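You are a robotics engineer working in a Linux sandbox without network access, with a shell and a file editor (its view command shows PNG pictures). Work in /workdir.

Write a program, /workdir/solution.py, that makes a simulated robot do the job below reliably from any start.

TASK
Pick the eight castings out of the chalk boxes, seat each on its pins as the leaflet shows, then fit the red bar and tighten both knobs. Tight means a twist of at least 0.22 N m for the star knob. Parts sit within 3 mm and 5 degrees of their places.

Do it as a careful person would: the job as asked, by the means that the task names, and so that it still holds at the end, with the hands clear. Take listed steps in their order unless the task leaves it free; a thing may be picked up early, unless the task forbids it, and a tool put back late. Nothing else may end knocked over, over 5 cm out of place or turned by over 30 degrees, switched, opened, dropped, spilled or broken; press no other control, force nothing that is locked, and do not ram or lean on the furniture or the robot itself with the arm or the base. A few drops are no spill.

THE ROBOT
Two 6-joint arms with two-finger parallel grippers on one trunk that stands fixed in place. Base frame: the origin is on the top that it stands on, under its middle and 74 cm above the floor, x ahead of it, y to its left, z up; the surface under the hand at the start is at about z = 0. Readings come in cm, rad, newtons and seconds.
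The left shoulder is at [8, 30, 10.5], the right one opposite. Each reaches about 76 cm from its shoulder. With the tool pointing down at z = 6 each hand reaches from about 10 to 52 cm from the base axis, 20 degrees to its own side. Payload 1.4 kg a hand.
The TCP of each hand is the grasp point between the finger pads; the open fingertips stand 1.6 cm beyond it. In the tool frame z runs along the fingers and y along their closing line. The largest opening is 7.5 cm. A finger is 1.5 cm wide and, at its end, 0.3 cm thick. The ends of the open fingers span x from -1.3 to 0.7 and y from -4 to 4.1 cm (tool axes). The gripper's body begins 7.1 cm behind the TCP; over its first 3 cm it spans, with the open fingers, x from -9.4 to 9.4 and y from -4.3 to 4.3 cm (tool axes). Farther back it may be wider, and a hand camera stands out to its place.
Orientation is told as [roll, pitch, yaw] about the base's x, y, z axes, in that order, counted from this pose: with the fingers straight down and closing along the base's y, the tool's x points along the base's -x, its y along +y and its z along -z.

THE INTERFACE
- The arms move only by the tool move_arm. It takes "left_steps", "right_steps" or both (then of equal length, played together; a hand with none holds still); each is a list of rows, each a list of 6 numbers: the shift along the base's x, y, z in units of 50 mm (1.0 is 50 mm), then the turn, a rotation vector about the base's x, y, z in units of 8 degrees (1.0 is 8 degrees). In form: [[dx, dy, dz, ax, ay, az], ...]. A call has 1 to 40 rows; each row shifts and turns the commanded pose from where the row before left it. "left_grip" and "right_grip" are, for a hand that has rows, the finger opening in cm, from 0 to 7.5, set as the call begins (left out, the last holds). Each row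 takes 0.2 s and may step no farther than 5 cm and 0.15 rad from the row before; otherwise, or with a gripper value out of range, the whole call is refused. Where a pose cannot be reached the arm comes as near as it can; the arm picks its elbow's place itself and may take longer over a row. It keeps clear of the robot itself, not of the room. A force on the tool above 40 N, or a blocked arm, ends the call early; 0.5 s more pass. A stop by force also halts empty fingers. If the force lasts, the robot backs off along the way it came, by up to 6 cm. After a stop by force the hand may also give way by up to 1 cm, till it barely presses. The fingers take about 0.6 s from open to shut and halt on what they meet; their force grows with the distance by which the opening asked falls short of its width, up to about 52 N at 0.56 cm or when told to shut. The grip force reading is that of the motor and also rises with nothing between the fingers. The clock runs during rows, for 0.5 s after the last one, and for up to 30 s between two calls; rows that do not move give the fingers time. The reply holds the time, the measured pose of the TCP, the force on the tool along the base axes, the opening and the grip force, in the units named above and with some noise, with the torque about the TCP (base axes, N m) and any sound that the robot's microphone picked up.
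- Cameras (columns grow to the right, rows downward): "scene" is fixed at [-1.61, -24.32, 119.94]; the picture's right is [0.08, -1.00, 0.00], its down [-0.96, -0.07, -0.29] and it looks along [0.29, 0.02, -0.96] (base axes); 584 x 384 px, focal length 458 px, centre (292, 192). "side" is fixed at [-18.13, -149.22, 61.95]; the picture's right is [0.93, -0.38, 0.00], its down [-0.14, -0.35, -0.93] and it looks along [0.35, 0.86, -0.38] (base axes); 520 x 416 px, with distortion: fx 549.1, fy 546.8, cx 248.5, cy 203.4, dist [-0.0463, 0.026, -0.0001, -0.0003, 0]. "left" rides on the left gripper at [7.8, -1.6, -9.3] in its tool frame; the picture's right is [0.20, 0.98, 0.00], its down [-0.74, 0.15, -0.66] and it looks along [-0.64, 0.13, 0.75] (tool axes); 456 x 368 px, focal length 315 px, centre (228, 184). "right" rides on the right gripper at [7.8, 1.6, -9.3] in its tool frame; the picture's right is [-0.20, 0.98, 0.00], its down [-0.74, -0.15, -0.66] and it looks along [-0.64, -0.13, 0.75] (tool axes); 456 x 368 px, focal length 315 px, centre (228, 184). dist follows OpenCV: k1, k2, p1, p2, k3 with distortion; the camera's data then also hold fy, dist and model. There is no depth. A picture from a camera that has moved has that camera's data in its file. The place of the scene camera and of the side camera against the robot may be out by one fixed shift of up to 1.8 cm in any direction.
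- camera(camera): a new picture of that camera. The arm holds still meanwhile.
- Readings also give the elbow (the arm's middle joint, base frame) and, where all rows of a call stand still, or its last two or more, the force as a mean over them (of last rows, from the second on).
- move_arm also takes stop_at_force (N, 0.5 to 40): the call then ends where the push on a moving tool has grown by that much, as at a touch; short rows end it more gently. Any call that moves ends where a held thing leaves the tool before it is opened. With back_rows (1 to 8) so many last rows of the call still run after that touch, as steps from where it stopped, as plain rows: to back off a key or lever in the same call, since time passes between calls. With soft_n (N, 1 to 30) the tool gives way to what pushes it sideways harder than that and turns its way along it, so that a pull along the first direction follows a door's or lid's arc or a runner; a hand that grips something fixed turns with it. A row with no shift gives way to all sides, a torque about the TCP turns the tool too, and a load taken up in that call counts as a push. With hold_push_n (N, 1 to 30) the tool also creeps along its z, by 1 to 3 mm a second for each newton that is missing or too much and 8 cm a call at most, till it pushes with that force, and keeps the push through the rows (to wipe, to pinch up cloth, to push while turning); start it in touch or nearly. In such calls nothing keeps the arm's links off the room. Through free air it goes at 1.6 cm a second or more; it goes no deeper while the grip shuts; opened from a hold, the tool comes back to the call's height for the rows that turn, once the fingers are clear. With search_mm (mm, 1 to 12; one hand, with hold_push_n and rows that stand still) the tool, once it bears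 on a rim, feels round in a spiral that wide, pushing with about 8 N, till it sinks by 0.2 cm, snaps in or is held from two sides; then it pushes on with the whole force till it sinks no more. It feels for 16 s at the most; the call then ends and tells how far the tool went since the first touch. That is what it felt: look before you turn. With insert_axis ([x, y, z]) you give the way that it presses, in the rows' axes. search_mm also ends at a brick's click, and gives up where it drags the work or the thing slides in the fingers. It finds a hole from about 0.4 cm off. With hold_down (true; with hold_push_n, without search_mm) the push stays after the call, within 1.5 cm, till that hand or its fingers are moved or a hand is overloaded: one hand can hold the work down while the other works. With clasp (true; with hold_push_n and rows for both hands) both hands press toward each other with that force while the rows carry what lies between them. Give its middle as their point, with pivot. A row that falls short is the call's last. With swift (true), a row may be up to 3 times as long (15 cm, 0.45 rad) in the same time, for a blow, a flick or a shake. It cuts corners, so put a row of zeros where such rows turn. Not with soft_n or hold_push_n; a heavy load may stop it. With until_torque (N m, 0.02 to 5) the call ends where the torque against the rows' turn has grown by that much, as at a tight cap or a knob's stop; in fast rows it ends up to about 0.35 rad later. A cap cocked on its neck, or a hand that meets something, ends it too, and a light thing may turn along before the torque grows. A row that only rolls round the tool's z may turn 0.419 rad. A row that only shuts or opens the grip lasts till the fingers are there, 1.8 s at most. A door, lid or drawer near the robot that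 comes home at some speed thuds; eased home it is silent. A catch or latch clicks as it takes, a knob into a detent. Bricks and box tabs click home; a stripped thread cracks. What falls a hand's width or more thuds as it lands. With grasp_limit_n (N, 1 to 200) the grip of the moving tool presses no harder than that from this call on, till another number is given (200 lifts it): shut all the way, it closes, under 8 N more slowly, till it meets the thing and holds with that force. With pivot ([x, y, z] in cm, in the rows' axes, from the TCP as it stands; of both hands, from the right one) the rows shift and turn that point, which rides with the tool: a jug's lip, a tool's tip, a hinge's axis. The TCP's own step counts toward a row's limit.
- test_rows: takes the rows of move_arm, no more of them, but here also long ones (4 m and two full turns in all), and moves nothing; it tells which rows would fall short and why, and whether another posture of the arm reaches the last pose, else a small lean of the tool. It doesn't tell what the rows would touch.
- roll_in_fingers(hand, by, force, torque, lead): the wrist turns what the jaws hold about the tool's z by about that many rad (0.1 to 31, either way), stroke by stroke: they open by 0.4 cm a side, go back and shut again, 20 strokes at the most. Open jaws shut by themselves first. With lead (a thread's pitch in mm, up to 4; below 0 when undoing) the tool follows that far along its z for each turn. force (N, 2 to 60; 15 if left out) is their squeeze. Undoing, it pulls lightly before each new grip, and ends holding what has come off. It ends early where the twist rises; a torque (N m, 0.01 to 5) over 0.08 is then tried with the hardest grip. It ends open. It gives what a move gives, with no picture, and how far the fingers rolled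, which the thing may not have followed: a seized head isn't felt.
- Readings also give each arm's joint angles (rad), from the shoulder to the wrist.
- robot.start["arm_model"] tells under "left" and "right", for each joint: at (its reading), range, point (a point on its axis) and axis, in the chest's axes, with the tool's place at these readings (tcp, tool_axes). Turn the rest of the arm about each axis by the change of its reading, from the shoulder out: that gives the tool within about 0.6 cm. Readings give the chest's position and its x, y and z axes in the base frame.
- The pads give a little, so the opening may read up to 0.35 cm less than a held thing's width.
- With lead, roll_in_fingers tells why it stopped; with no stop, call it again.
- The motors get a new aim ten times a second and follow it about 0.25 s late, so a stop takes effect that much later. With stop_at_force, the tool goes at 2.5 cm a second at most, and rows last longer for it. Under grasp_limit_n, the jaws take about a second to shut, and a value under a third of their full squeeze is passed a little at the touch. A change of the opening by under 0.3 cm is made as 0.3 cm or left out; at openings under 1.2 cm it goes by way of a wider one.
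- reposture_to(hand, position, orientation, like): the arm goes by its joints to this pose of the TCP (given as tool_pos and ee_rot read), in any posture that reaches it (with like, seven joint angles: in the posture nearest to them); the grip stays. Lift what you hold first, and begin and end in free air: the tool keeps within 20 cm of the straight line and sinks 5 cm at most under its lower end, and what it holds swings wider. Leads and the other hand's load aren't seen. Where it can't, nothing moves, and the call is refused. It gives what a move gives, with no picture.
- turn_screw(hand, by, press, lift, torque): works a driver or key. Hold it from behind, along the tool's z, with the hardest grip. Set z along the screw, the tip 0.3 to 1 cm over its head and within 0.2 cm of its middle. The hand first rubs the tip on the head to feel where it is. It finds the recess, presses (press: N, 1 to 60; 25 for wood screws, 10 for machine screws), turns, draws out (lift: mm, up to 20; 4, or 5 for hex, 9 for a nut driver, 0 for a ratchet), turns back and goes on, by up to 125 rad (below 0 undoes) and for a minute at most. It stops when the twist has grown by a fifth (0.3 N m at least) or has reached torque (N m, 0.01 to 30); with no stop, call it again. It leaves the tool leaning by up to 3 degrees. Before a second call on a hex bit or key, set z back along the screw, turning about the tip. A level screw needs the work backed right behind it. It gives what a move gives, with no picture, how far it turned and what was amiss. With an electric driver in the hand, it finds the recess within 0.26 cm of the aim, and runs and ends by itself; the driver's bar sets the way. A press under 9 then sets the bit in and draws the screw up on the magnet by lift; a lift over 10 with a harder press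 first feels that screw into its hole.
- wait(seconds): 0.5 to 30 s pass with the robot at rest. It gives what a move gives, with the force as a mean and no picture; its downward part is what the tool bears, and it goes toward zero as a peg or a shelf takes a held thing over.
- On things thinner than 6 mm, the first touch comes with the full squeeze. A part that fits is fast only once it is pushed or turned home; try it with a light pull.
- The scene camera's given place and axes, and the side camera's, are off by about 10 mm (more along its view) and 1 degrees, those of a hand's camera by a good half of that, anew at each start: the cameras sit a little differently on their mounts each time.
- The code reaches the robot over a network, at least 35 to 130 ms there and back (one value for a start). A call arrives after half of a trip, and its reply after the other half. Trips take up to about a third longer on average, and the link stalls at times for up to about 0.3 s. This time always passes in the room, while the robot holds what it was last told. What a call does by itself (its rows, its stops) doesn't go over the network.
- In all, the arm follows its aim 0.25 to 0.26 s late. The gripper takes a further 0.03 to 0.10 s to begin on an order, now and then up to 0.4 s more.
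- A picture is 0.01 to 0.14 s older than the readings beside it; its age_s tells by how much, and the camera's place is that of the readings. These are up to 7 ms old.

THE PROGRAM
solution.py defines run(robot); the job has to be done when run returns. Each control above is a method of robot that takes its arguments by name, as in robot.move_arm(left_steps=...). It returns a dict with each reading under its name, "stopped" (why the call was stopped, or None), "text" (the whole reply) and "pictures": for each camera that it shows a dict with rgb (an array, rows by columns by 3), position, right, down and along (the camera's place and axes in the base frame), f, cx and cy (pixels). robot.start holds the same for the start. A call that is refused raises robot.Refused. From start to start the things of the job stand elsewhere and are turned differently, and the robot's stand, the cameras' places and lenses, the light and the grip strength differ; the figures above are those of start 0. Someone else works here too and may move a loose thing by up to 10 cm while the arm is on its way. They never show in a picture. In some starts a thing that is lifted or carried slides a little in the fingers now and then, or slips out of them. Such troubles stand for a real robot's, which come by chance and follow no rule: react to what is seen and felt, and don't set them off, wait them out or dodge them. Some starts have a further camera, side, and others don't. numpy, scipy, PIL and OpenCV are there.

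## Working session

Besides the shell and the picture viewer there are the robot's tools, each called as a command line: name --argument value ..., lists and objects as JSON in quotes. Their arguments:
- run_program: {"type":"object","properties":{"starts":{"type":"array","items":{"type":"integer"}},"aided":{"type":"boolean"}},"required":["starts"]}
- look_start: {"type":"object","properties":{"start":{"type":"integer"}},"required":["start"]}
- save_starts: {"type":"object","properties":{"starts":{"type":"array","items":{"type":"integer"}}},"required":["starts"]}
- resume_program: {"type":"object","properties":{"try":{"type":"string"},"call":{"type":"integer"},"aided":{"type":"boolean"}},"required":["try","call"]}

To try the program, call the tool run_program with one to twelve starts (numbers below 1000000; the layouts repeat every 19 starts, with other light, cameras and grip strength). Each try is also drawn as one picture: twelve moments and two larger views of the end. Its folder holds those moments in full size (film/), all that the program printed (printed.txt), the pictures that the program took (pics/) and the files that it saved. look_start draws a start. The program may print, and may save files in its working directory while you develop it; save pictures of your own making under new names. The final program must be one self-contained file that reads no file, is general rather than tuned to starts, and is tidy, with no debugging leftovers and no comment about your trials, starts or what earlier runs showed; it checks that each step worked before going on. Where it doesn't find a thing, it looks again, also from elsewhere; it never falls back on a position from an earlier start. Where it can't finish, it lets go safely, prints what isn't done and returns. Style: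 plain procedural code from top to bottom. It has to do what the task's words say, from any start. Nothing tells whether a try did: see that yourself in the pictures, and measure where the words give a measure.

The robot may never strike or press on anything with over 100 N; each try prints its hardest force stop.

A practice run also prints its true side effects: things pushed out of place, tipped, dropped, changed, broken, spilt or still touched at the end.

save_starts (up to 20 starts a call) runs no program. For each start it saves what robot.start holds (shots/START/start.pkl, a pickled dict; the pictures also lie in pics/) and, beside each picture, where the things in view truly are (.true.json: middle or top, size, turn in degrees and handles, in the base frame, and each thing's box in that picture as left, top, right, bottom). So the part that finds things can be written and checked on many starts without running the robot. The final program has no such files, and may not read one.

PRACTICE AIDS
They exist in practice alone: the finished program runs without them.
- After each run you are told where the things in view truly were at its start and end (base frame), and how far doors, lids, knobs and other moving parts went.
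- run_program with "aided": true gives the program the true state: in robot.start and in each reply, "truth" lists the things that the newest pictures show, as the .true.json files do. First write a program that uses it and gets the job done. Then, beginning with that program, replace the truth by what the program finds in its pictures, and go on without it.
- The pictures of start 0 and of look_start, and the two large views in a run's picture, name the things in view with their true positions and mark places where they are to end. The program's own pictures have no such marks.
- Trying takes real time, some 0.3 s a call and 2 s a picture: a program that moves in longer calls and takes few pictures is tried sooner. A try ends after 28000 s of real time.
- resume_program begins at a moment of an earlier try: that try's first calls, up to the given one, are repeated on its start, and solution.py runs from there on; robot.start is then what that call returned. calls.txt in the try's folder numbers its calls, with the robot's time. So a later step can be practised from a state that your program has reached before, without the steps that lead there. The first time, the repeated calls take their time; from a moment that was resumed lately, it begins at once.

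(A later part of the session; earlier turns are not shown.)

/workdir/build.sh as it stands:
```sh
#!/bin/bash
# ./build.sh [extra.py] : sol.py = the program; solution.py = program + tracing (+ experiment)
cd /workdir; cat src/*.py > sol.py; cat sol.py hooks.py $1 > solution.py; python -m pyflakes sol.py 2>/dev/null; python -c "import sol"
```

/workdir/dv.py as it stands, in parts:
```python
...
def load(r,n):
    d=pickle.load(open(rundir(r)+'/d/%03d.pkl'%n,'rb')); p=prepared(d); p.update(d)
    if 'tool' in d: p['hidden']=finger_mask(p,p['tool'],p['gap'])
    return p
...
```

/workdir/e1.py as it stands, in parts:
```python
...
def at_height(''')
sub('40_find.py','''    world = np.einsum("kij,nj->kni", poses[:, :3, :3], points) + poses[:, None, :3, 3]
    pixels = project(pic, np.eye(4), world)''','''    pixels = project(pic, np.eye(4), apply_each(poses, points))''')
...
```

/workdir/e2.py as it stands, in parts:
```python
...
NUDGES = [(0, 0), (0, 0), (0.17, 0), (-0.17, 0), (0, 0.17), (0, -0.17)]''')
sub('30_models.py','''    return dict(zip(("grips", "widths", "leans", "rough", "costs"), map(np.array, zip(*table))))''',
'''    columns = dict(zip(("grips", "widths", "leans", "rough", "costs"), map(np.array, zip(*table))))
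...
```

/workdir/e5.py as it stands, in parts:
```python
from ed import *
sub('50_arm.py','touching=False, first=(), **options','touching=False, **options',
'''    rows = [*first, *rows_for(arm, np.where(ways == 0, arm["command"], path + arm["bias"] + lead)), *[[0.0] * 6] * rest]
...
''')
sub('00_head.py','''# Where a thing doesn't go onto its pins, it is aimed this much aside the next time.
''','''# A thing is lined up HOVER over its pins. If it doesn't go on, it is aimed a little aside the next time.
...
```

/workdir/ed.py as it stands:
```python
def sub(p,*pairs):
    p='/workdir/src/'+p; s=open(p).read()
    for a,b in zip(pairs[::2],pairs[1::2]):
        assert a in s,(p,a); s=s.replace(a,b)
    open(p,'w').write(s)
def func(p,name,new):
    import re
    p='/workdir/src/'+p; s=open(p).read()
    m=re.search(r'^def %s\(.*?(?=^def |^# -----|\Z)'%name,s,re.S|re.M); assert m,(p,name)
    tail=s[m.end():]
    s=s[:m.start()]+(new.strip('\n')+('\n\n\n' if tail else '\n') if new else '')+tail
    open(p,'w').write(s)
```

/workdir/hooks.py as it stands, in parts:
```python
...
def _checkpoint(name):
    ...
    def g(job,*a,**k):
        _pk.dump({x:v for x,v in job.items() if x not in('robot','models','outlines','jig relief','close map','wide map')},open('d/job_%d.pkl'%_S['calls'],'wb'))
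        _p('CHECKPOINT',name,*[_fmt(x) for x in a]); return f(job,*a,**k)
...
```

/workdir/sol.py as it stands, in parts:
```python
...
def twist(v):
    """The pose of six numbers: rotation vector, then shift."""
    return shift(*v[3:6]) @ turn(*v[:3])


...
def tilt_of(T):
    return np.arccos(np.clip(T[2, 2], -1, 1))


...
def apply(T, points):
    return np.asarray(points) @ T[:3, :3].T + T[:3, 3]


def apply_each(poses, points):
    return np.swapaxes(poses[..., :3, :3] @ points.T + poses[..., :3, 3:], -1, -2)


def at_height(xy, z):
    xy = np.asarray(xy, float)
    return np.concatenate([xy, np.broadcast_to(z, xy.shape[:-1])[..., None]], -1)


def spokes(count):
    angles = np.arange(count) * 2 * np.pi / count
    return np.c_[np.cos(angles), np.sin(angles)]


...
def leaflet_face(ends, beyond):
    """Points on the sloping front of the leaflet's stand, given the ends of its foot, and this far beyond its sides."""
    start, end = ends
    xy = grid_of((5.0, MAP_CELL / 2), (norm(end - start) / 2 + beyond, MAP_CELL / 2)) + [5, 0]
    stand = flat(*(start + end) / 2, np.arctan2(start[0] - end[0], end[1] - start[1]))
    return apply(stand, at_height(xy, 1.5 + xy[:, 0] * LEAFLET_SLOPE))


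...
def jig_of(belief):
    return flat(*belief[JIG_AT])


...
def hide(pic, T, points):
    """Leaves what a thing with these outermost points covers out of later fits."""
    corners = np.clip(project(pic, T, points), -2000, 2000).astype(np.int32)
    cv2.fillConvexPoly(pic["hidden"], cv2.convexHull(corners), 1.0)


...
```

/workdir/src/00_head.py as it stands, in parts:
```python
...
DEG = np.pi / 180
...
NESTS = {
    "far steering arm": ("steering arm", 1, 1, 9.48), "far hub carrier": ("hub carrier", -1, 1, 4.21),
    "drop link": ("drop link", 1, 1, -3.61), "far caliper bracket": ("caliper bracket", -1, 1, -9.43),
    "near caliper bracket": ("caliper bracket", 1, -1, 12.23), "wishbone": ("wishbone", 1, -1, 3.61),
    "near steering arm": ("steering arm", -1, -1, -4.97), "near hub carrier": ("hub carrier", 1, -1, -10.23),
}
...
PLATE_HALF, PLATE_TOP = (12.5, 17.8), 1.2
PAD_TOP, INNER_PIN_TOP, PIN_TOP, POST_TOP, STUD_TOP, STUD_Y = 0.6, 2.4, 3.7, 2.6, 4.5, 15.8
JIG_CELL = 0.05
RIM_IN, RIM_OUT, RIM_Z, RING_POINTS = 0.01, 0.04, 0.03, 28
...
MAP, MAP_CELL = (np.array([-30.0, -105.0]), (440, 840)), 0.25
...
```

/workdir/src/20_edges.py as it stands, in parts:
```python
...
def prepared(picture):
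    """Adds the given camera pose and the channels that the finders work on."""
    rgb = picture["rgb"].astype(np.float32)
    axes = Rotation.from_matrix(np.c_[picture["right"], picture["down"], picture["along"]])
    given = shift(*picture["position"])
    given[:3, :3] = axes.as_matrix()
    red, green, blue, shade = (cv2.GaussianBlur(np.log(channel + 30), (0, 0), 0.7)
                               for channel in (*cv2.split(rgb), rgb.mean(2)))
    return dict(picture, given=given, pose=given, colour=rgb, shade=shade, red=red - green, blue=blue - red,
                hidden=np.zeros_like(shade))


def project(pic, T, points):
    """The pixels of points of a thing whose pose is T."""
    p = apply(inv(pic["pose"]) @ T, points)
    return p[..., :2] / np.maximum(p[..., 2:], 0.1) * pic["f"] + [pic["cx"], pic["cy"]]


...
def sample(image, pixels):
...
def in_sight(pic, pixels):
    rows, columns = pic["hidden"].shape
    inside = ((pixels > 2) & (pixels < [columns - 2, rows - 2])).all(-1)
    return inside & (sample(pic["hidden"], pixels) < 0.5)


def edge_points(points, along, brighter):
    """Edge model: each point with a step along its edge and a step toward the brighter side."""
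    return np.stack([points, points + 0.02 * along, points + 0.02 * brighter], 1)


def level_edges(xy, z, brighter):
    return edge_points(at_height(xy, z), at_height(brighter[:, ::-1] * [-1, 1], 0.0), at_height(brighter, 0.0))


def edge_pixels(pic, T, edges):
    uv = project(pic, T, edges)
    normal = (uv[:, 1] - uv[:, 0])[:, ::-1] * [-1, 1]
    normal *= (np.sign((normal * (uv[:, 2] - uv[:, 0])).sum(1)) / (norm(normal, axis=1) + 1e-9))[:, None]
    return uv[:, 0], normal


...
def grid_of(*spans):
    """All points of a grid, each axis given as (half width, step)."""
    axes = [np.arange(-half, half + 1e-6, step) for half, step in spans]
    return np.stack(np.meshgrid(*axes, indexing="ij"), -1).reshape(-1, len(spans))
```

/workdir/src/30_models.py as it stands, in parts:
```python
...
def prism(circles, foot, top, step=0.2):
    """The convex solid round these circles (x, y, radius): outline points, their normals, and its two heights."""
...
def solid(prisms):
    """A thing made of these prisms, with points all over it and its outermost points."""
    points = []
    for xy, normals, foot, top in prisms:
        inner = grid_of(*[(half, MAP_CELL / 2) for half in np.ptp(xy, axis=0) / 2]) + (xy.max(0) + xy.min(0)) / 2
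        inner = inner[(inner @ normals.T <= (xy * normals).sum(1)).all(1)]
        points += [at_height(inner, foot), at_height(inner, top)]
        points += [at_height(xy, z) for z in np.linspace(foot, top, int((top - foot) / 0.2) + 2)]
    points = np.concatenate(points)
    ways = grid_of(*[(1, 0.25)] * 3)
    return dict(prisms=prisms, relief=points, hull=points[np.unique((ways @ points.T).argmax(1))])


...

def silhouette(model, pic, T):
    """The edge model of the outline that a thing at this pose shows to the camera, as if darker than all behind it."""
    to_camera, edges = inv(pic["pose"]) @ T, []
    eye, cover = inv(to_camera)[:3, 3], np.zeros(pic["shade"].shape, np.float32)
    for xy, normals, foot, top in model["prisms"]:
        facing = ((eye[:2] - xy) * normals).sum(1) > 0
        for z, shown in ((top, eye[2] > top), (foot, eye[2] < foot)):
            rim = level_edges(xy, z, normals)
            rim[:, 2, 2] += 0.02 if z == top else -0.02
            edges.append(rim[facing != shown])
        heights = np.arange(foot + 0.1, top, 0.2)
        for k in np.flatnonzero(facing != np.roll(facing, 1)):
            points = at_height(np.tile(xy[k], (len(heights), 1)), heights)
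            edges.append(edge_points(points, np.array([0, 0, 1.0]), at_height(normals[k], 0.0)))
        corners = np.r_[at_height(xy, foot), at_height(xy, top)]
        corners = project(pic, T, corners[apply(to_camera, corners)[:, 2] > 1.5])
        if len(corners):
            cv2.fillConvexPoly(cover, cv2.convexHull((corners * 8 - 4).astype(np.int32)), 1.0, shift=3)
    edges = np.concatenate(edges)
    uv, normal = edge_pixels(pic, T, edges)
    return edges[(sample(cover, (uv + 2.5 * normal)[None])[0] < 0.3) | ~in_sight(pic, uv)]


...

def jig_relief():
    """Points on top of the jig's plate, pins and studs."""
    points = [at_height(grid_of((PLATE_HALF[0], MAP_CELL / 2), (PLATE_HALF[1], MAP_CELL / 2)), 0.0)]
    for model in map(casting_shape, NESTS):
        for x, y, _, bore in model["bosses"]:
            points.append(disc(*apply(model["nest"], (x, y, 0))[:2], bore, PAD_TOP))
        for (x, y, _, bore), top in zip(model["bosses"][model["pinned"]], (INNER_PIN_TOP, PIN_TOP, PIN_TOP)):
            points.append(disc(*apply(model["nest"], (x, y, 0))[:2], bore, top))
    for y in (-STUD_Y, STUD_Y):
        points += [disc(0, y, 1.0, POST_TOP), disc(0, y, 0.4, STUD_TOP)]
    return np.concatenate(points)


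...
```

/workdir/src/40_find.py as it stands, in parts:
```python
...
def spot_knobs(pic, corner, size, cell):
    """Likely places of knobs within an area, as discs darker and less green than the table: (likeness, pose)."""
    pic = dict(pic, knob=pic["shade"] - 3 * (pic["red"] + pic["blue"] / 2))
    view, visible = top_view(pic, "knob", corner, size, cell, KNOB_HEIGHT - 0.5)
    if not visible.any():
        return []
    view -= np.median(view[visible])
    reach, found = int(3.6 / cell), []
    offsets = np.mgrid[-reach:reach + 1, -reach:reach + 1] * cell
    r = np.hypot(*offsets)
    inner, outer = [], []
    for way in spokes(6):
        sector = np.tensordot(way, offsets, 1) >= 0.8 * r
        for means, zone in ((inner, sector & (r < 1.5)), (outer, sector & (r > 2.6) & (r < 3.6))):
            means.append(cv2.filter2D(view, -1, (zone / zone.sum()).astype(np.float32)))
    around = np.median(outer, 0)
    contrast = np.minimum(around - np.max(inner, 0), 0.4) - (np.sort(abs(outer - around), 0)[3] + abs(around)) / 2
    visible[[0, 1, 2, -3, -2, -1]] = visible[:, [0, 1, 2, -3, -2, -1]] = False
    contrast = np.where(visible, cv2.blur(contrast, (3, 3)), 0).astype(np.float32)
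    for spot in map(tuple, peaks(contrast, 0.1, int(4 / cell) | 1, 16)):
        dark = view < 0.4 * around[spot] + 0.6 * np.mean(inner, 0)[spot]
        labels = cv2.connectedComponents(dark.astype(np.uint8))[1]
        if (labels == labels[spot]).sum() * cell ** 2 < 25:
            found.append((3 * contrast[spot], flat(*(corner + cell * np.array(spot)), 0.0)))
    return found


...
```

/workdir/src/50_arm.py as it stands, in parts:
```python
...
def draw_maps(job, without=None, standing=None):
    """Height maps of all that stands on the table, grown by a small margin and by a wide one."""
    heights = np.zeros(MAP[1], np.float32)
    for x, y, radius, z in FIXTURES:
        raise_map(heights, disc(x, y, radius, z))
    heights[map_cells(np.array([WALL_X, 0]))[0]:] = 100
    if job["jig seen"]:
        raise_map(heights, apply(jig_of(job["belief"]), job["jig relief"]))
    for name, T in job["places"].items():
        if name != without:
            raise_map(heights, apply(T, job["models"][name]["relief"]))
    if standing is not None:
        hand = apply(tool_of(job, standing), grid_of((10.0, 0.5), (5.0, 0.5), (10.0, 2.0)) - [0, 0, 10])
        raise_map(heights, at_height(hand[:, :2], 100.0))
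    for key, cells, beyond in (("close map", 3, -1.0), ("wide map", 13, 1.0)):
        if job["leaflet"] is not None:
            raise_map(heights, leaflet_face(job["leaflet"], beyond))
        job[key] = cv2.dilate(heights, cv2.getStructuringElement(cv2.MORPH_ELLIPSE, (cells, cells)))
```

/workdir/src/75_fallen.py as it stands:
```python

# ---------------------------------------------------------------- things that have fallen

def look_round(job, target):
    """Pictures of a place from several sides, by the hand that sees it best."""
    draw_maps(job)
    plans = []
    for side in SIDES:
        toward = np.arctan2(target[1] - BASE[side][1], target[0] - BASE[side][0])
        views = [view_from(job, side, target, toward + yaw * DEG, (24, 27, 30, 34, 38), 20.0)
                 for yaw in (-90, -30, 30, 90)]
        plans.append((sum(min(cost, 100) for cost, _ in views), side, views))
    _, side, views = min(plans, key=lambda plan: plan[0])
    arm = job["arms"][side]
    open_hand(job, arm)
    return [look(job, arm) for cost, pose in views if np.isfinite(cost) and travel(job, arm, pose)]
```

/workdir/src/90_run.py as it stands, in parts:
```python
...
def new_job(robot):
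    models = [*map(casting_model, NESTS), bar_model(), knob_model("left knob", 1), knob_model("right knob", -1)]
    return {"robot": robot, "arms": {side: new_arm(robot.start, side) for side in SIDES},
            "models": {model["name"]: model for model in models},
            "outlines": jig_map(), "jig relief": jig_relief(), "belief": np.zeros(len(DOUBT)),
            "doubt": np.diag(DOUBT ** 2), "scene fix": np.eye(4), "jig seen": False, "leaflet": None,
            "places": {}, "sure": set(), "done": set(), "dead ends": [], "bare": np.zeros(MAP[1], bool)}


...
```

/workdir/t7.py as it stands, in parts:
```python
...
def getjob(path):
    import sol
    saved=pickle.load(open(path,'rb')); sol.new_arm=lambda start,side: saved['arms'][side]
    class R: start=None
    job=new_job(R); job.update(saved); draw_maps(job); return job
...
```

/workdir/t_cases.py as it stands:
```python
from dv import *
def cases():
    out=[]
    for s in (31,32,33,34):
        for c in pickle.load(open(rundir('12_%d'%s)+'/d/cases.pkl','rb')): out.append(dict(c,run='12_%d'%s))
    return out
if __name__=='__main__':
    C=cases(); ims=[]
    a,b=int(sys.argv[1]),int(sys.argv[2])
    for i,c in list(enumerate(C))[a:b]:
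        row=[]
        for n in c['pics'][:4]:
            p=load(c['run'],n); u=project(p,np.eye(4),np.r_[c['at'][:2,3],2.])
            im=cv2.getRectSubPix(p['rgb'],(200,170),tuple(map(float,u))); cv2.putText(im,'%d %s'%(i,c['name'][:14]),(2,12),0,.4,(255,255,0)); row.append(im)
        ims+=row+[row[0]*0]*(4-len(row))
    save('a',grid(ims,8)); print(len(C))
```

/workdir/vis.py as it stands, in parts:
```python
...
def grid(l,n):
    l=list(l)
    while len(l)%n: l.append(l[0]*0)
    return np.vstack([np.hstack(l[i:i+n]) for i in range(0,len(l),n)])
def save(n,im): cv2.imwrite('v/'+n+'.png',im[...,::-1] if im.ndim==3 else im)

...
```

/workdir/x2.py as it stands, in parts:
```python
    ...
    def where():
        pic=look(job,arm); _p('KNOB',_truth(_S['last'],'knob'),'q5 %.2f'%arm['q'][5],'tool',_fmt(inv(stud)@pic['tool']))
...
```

```bash
cd /workdir && python - <<'E'
from ed import *
sub('20_edges.py',"""red=red - green, blue=blue - red,
                hidden=""","""red=red - green, blue=blue - red,
                mauve=(red + blue) / 2 - green, hidden=""")
sub('40_find.py','3 * (pic["red"] + pic["blue"] / 2))','3 * pic["mauve"])')
func('30_models.py','silhouette','''
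def cover(pic, model, T):
    """1 where a thing at this pose would show in the picture."""
    to_camera, mask = inv(pic["pose"]) @ T, np.zeros(pic["shade"].shape, np.uint8)
    for corners in model["corners"]:
        p = apply(to_camera, corners)
        p = p[p[:, 2] > 1.5]
        if len(p):
            pixels = p[:, :2] / p[:, 2:] * pic["f"] + [pic["cx"], pic["cy"]]
            cv2.fillConvexPoly(mask, cv2.convexHull((pixels * 8 - 4).astype(np.int32)), 1, shift=3)
    return mask


def silhouette(model, pic, T):
    """The edge model of the outline that a thing at this pose shows to the camera, as if darker than all behind it."""
    eye, edges = apply(inv(T), pic["pose"][:3, 3]), []
    for xy, normals, foot, top in model["prisms"]:
        facing = ((eye[:2] - xy) * normals).sum(1) > 0
        for z, shown in ((top, eye[2] > top), (foot, eye[2] < foot)):
            rim = level_edges(xy, z, normals)
            rim[:, 2, 2] += 0.02 if z == top else -0.02
            edges.append(rim[facing != shown])
        heights = np.arange(foot + 0.1, top, 0.2)
        for k in np.flatnonzero(facing != np.roll(facing, 1)):
            points = at_height(np.tile(xy[k], (len(heights), 1)), heights)
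            edges.append(edge_points(points, np.array([0, 0, 1.0]), at_height(normals[k], 0.0)))
    edges = np.concatenate(edges)
    uv, normal = edge_pixels(pic, T, edges)
    covered = sample(cover(pic, model, T).astype(np.float32), (uv + 2.5 * normal)[None])[0]
    return edges[(covered < 0.3) | ~in_sight(pic, uv)]
''')
sub('30_models.py',"""    return dict(prisms=prisms, relief=points, hull=points[np.unique((ways @ points.T).argmax(1))])
""","""    return dict(prisms=prisms, relief=points, hull=points[np.unique((ways @ points.T).argmax(1))],
                corners=[np.r_[at_height(xy, foot), at_height(xy, top)] for xy, _, foot, top in prisms])
""")
func('30_models.py','jig_relief','''
def jig_model():
    """The pads, pins, posts and studs of the jig, and in its relief also the plate's top."""
    prisms = []
    for model in map(casting_shape, NESTS):
        bores = np.c_[apply(model["nest"], at_height(model["bosses"][:, :2], 0.0))[:, :2], model["bosses"][:, 3]]
        prisms += [prism([bore + [0, 0, PAD_OUT]], 0.0, PAD_TOP) for bore in bores]
        prisms += [prism([bore], PAD_TOP, top)
                   for bore, top in zip(bores[model["pinned"]], (INNER_PIN_TOP, PIN_TOP, PIN_TOP))]
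    for y in (-STUD_Y, STUD_Y):
        prisms += [prism([(0, y, 1.0)], 0.0, POST_TOP), prism([(0, y, 0.4)], POST_TOP, STUD_TOP)]
    model = solid(prisms)
    plate = at_height(grid_of((PLATE_HALF[0], MAP_CELL / 2), (PLATE_HALF[1], MAP_CELL / 2)), 0.0)
    return dict(model, relief=np.r_[model["relief"], plate])
''')
sub('00_head.py',"JIG_CELL = 0.05","PAD_OUT, JIG_CELL = 0.35, 0.05")
sub('50_arm.py','job["jig relief"]','job["jig"]["relief"]')
sub('90_run.py','"jig relief": jig_relief()','"jig": jig_model()')
s=open('src/75_fallen.py').read()
s+='''

def evidence(job, pic, name):
    """Near 1 where a picture shows this thing's colour, -1 where it doesn't, 0 where something else may hide it."""
    shade, mauve, blue = (cv2.blur(pic[channel], (3, 3)) - np.median(pic[channel][pic["hidden"] == 0])
                          for channel in ("shade", "mauve", "blue"))
    level = {"casting": mauve / 0.014, "bar": mauve / 0.15, "knob": np.maximum(-shade / 0.4, -blue / 0.7)}
    votes = np.tanh(2 * level[job["models"][name]["kind"]] - 2)
    known = cover(pic, job["jig"], jig_of(job["belief"]))
    for other, T in job["places"].items():
        if other != name:
            known |= cover(pic, job["models"][other], T)
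    known |= cv2.morphologyEx(((votes > 0) & (known == 0)).astype(np.uint8), cv2.MORPH_OPEN, np.ones((55, 55)))
    votes = np.where(cv2.dilate(known, np.ones((5, 5))), np.minimum(votes, 0) * (known == 0), votes)
    return np.pad((votes * (1 - pic["hidden"]))[1:-1, 1:-1], 1).astype(np.float32)


def climb(score, poses, sizes, width):
    """Improves each pose by random steps of these sizes in cm, width of them at a time. Best first, with scores."""
    dice = np.random.default_rng(0)
    for size in sizes:
        steps = dice.normal(size=(width, 6)) * size * [0.25, 0.25, 0.25, 1, 1, 1] * (dice.random((width, 6)) < 0.6)
        steps[0] = 0
        tried = poses[:, None] @ np.array([twist(step) for step in steps])
        scores = score(tried.reshape(-1, 4, 4)).reshape(len(poses), width)
        poses = tried[np.arange(len(poses)), scores.argmax(1)]
    order = np.argsort(-scores.max(1))
    return poses[order], scores.max(1)[order]


def rough_poses(job, model, pics, votes, target):
    """Distinct poses, in any attitude, at which a thing lies inside what all pictures show of its colour."""
    half, cell = 12.0 + norm(model["hull"], axis=1).max(), 0.3
    corner, shape = np.r_[target[:2] - half, -0.6], (int(2 * half / cell), int(2 * half / cell), 40)
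    voxels = corner + cell * np.moveaxis(np.indices(shape, np.float32), 0, -1)
    volume = np.mean([sample(cv2.blur(vote, (7, 7)), project(pic, np.eye(4), voxels))
                      for pic, vote in zip(pics, votes)], 0)
    volume[voxels[..., 2] < -0.2] = -1
    volume = np.pad(volume[1:-1, 1:-1, 1:-1], 1, constant_values=-1)
    dice = np.random.default_rng(0)
    points = dice.choice(model["relief"], 80)

    def score(poses):
        cells = np.clip(np.rint((apply_each(poses, points) - corner) / cell).astype(int), 0, np.subtract(shape, 1))
        return volume[cells[..., 0], cells[..., 1], cells[..., 2]].mean(1)

    weights = np.maximum(volume.ravel(), 0.0).astype(float) ** 4 + 1e-9
    poses = np.tile(np.eye(4), (30000, 1, 1))
    poses[:, :3, :3] = Rotation.from_quat(dice.normal(size=(len(poses), 4))).as_matrix()
    poses[:, :3, 3] = (dice.choice(voxels.reshape(-1, 3), len(poses), p=weights / weights.sum())
                       - np.einsum("nij,nj->ni", poses[:, :3, :3], dice.choice(points, len(poses))))
    poses = climb(score, poses[np.argsort(-score(poses))[:200]], np.geomspace(1.2, 0.15, 20), 30)[0]
    distinct = []
    for T in poses:
        if all(norm(apply(T, model["marks"]) - apply(U, model["marks"])) + 2 * norm((T - U)[:3, 2]) > 1.5 for U in distinct):
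            distinct.append(T)
    return np.array(distinct[:8])


def locate(job, name, pics, target):
    """The pose of a thing near this point, however it lies, or None."""
    model, votes = job["models"][name], [evidence(job, pic, name) for pic in pics]

    def score(poses):
        return np.array([sum(cv2.mean(vote, cover(pic, model, T))[0] for pic, vote in zip(pics, votes)) for T in poses])

    return rough_poses(job, model, pics, votes, target), votes
'''
open('src/75_fallen.py','w').write(s)
E
./build.sh; sed -i "s/'jig relief'/'jig'/" hooks.py; cat > t_fall.py <<'E'
from t_cases import *
import time,t7,re
TN={'far steering arm':'left-hand steering arm','far hub carrier':'right-hand hub carrier','drop link':'drop link','far caliper bracket':'right-hand caliper bracket','near caliper bracket':'left-hand caliper bracket','wishbone':'wishbone','near steering arm':'right-hand steering arm','near hub carrier':'left-hand hub carrier','red bar':'keeper bar','left knob':'star knob','right knob':'star knob'}
JOB=t7.getjob(sorted(glob.glob('runs/012_start31/d/job_*.pkl'))[0]); JOB['jig']=jig_model()
def setup(c,found={}):
    job=dict(JOB,places=dict(c['places']),done=c['done'],belief=c['belief'],leaflet=c['leaflet'],bare=c['bare'])
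    for n,T in found.get(c['run'],{}).items():
        if n!=c['name']: job['places'][n]=T
    return job,[load(c['run'],n) for n in c['pics']]
def true(c):
    l=[t for t in c['truth'] if t['name']==TN[c['name']]]
    return min(l,key=lambda t:norm(t['centre'][:2]-c['at'][:2,3])) if l else None
def show(p,v,m,T,W=(190,160)):
    im=p['rgb'].copy() if v is None else np.dstack([((v+1)*127).astype(np.uint8)]*3)
    cv2.drawContours(im,cv2.findContours(cover(p,m,T),cv2.RETR_LIST,cv2.CHAIN_APPROX_NONE)[0],-1,(0,255,0),1)
    u=project(p,T,[(0,0,0),(0,0,3)]).astype(int); cv2.line(im,tuple(u[0].tolist()),tuple(u[1].tolist()),(255,0,0),1)
    if m['kind']=='bar': return cv2.resize(im,W,interpolation=cv2.INTER_AREA)
    return cv2.getRectSubPix(im,W,tuple(map(float,u[0])))
if __name__=='__main__':
    C=cases(); ims=[]
    for i in map(int,sys.argv[1:]):
        c=C[i]; job,pics=setup(c); t=time.time(); m=job['models'][c['name']]
        P,votes=locate(job,c['name'],pics,c['at'][:3,3]); tr=true(c)
        print(i,c['name'],'%.1fs'%(time.time()-t),tr and (tr['centre'],tr['tilt']),[(np.round(apply(T,(0,0,1)),1).tolist(),int(tilt_of(T)/DEG)) for T in P[:4]])
        ims+=[show(p,None,m,P[0]) for p in pics]+[show(p,v,m,P[0]) for p,v in zip(pics,votes)]
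    save('a',grid(ims,8))
E
python t_fall.py 1 4 5 7 8 11 15 22 24 25
```

```text
1 far caliper bracket 0.8s ([30.5, -24.5, 2.5], 90) [([29.9, -23.7, 2.3], 101), ([30.1, -23.6, 2.0], 85), ([30.8, -24.0, 2.3], 104), ([30.2, -23.9, 2.4], 58)]
4 right knob 0.6s ([14.1, 27.2, 1.4], 180) [([14.8, 28.8, 2.4], 144), ([14.2, 27.7, 2.0], 75), ([14.3, 28.7, 2.4], 130), ([15.4, 29.0, 1.5], 73)]
5 red bar 1.1s ([33.6, 26.8, 4.7], 25) [([34.1, 27.3, 2.0], 35), ([34.0, 28.6, 2.1], 156), ([34.1, 28.2, 1.7], 162), ([34.2, 28.4, 1.4], 151)]
7 drop link 0.7s ([29.1, 1.5, 2.5], 90) [([29.6, 0.6, 2.0], 170), ([29.5, 0.4, 2.4], 3), ([29.4, 0.5, 2.0], 142), ([29.4, 0.4, 2.6], 14)]
8 far steering arm 0.7s ([57.2, -31.9, 2.0], 90) [([56.0, -34.9, 1.5], 103), ([56.2, -35.0, 1.3], 122), ([55.9, -34.2, 1.8], 68), ([56.0, -34.2, 1.7], 44)]
11 left knob 0.7s ([28.2, 17.8, 2.7], 56) [([30.7, 16.8, 2.0], 100), ([30.3, 17.2, 2.3], 110), ([30.1, 17.6, 2.0], 93), ([30.2, 17.6, 2.3], 113)]
15 wishbone 0.9s ([33.7, -17.5, 3.1], 90) [([51.5, -22.3, 6.5], 36), ([51.2, -22.0, 6.7], 37), ([51.5, -19.6, 6.6], 44), ([51.4, -22.3, 5.8], 141)]
22 far hub carrier 0.8s ([28.2, -11.8, 3.7], 31) [([28.5, -11.6, 3.8], 63), ([28.6, -11.2, 4.0], 80), ([29.3, -11.6, 2.9], 91), ([28.9, -11.6, 3.5], 48)]
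24 far caliper bracket 0.8s ([26.9, 0.7, 2.2], 0) [([26.5, 0.4, 2.4], 27), ([26.7, 0.2, 2.2], 5), ([25.8, 0.1, 2.1], 103), ([26.7, 0.5, 2.0], 19)]
25 near steering arm 0.6s ([36.6, 38.3, 1.1], 90) [([34.7, 39.3, 1.3], 95), ([35.0, 39.3, 1.2], 10), ([34.7, 39.4, 1.5], 33), ([35.1, 39.4, 1.5], 15)]
```

View /workdir/v/a.png

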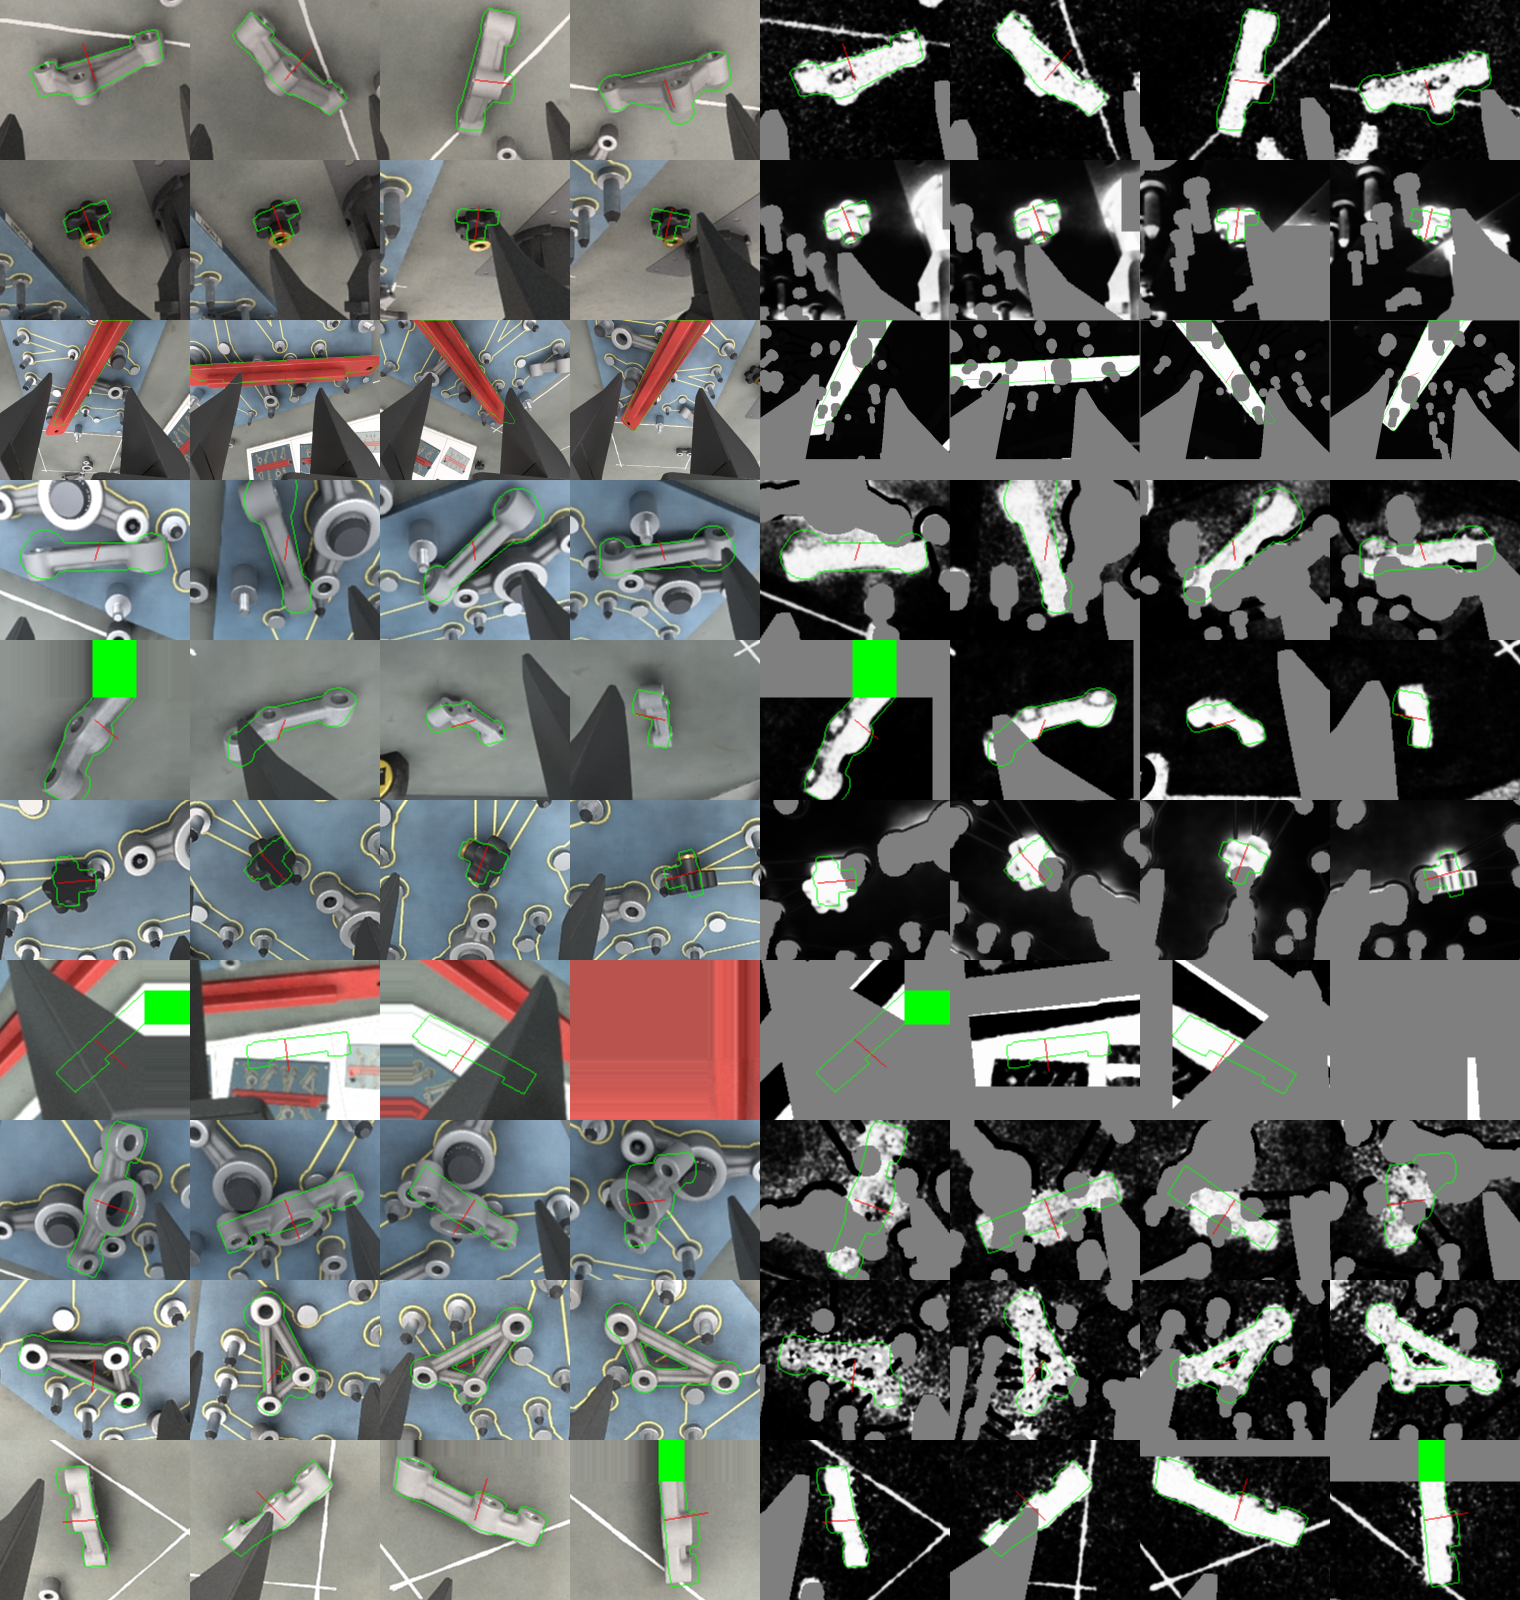

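```bash
cd /workdir && python - <<'E'
from ed import *
func('30_models.py','cover','''
def cover(pic, model, T):
    """1 where a thing at this pose would show in the picture."""
    mask = np.zeros(pic["shade"].shape, np.uint8)
    corners = apply(inv(pic["pose"]) @ T, model["corners"])
    pixels = (corners[..., :2] / np.maximum(corners[..., 2:], 0.1) * pic["f"] + [pic["cx"], pic["cy"]]) * 8 - 4
    for outline, ahead in zip(pixels.astype(np.int32), corners[..., 2] > 1.5):
        if ahead.any():
            cv2.fillConvexPoly(mask, cv2.convexHull(outline[ahead]), 1, shift=3)
    return mask
''')
sub('30_models.py',"""    return dict(prisms=prisms, relief=points, hull=points[np.unique((ways @ points.T).argmax(1))],
                corners=[np.r_[at_height(xy, foot), at_height(xy, top)] for xy, _, foot, top in prisms])
""","""    corners = [np.concatenate([at_height(xy[(spokes(24) @ xy.T).argmax(1)], z) for z in heights])
               for xy, _, *heights in prisms]
    return dict(prisms=prisms, relief=points, corners=np.array(corners), hull=points[np.unique((ways @ points.T).argmax(1))])
""")
func('75_fallen.py','evidence','''
def evidence(job, pic, name):
    """Near 1 where a picture shows this thing's colour, -1 where it doesn't, 0 where something else may hide it."""
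    jig, kind = jig_of(job["belief"]), job["models"][name]["kind"]
    if job["leaflet"] is not None:
        hide(pic, np.eye(4), leaflet_face(job["leaflet"], 1.0))
    table = dict(pic, hidden=pic["hidden"].copy())
    hide(table, jig, at_height(grid_of((1, 2), (1, 2)) * PLATE_HALF, 0.0))
    shade, mauve, blue = (cv2.blur(pic[channel], (3, 3)) - np.median(np.r_[0, pic[channel][view["hidden"] == 0]])
                          for channel, view in (("shade", pic), ("mauve", pic), ("blue", table)))
    level = {"casting": np.minimum(mauve / 0.014, 2 - blue / 0.13), "bar": mauve / 0.15,
             "knob": np.maximum(-shade / 0.4, -blue / 0.6)}[kind]
    votes, known = np.tanh(2 * level - 2), cover(pic, job["jig"], jig)
    for other, T in job["places"].items():
        if other != name:
            known |= cover(pic, job["models"][other], T)
    known |= cv2.morphologyEx(((votes > 0) & (known == 0)).astype(np.uint8), cv2.MORPH_OPEN, np.ones((55, 55)))
    if kind == "bar":
        known[:] = 0
    votes = np.where(cv2.dilate(known, np.ones((5, 5))), np.minimum(votes, 0) * (known == 0), votes)
    return np.pad((votes * (1 - pic["hidden"]))[1:-1, 1:-1], 1).astype(np.float32)
''')
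sub('75_fallen.py',"""    poses = climb(score, poses[np.argsort(-score(poses))[:200]], np.geomspace(1.2, 0.15, 20), 30)[0]
    distinct = []
    for T in poses:
        if all(norm(apply(T, model["marks"]) - apply(U, model["marks"])) + 2 * norm((T - U)[:3, 2]) > 1.5 for U in distinct):
            distinct.append(T)
    return np.array(distinct[:8])
""","""    return climb(score, poses[np.argsort(-score(poses))[:300]], np.geomspace(1.2, 0.15, 20), 30)
""",
"""    order = np.argsort(-scores.max(1))
    return poses[order], scores.max(1)[order]
""","""    return poses[np.argsort(-scores.max(1))]
""")
func('75_fallen.py','locate','''
def locate(job, name, pics, target):
    """The pose of a thing near this point, however it lies, or None."""
    model, votes = job["models"][name], [evidence(job, pic, name) for pic in pics]

    def score(poses):
        return np.array([sum(vote[cover(pic, model, T) > 0].sum() for pic, vote in zip(pics, votes)) for T in poses])

    poses = rough_poses(job, model, pics, votes, target)
    for count, sizes in ((300, []), (16, [0.6, 0.5, 0.4, 0.3, 0.3, 0.2]), (5, np.geomspace(0.5, 0.08, 16))):
        distinct = []
        for T in poses:
            if len(distinct) < count and all(norm((T - U)[:3] * [2, 2, 2, 1]) > 1.2 for U in distinct):
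                distinct.append(T)
        poses = climb(score, np.array(distinct), sizes or [0], 16 if len(sizes) else 1) if not len(sizes) else climb(score, np.array(distinct), sizes, 16)
    return poses, votes, score(poses)
''')
E
./build.sh; python - <<'E'
s=open('/workdir/t_fall.py').read()
s=s.replace("P,votes=locate","P,votes,S=locate").replace("int(tilt_of(T)/DEG)) for T in P[:4]]","int(tilt_of(T)/DEG),int(s)) for T,s in zip(P[:4],S)]").replace("apply(T,(0,0,1))","apply(T,(m['relief'].max(0)+m['relief'].min(0))/2)")
open('/workdir/t_fall.py','w').write(s)
E
python t_fall.py 1 4 5 7 8 11 15 22 24 25
```

```text
1 far caliper bracket 3.5s ([30.5, -24.5, 2.5], 90) [([30.4, -23.6, 2.5], 87, 11700), ([30.5, -24.0, 2.7], 94, 8883), ([30.3, -23.5, 0.6], 83, 8334), ([30.5, -24.3, 0.7], 135, 7490)]
4 right knob 3.3s ([14.1, 27.2, 1.4], 180) [([14.8, 28.4, 2.6], 176, 3611), ([14.9, 28.2, 2.6], 164, 3592), ([14.8, 28.4, 1.5], 27, 3559), ([14.6, 28.1, 1.7], 14, 3555)]
5 red bar 3.2s ([33.6, 26.8, 4.7], 25) [([33.8, 26.9, 3.5], 23, 66574), ([33.7, 26.8, 3.7], 16, 66553), ([33.6, 26.6, 3.5], 18, 66503), ([33.4, 27.1, 2.1], 163, 66108)]
7 drop link 2.9s ([29.1, 1.5, 2.5], 90) [([29.7, 0.3, 2.3], 85, 9320), ([29.8, 0.3, 2.3], 57, 9064), ([29.6, 0.5, 2.0], 169, 8849), ([29.5, 0.4, 2.4], 19, 8817)]
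8 far steering arm 3.4s ([57.2, -31.9, 2.0], 90) [([56.0, -34.5, 1.8], 82, 5852), ([56.1, -34.5, 1.5], 65, 5790), ([56.3, -34.7, 1.7], 134, 5408), ([56.3, -34.7, 1.5], 37, 5319)]
11 left knob 3.4s ([28.2, 17.8, 2.7], 56) [([29.7, 16.7, 2.1], 46, 4155), ([29.8, 16.6, 1.6], 30, 4112), ([29.9, 16.7, 2.0], 41, 4076), ([29.9, 16.8, 2.6], 153, 3998)]
15 wishbone 3.7s ([33.7, -17.5, 3.1], 90) [([33.2, -18.2, 3.2], 89, 8375), ([33.2, -17.9, 3.1], 85, 7571), ([33.6, -18.3, 3.2], 86, 6827), ([33.3, -19.0, 2.3], 171, 5504)]
22 far hub carrier 3.5s ([28.2, -11.8, 3.7], 31) [([28.5, -11.3, 4.0], 37, 6536), ([28.6, -11.3, 3.7], 31, 6510), ([28.6, -11.7, 3.8], 146, 6287), ([28.6, -11.4, 3.4], 32, 5666)]
24 far caliper bracket 3.5s ([26.9, 0.7, 2.2], 0) [([26.8, 1.0, 2.4], 15, 8833), ([26.8, 1.0, 2.2], 6, 8785), ([26.9, 1.0, 2.3], 3, 8718), ([26.8, 1.0, 2.0], 27, 7819)]
25 near steering arm 3.1s ([36.6, 38.3, 1.1], 90) [([35.2, 39.0, 0.6], 92, 10355), ([35.3, 39.2, 1.0], 118, 9012), ([35.0, 38.8, 0.6], 62, 9004), ([35.1, 39.1, 1.0], 93, 8938)]
```

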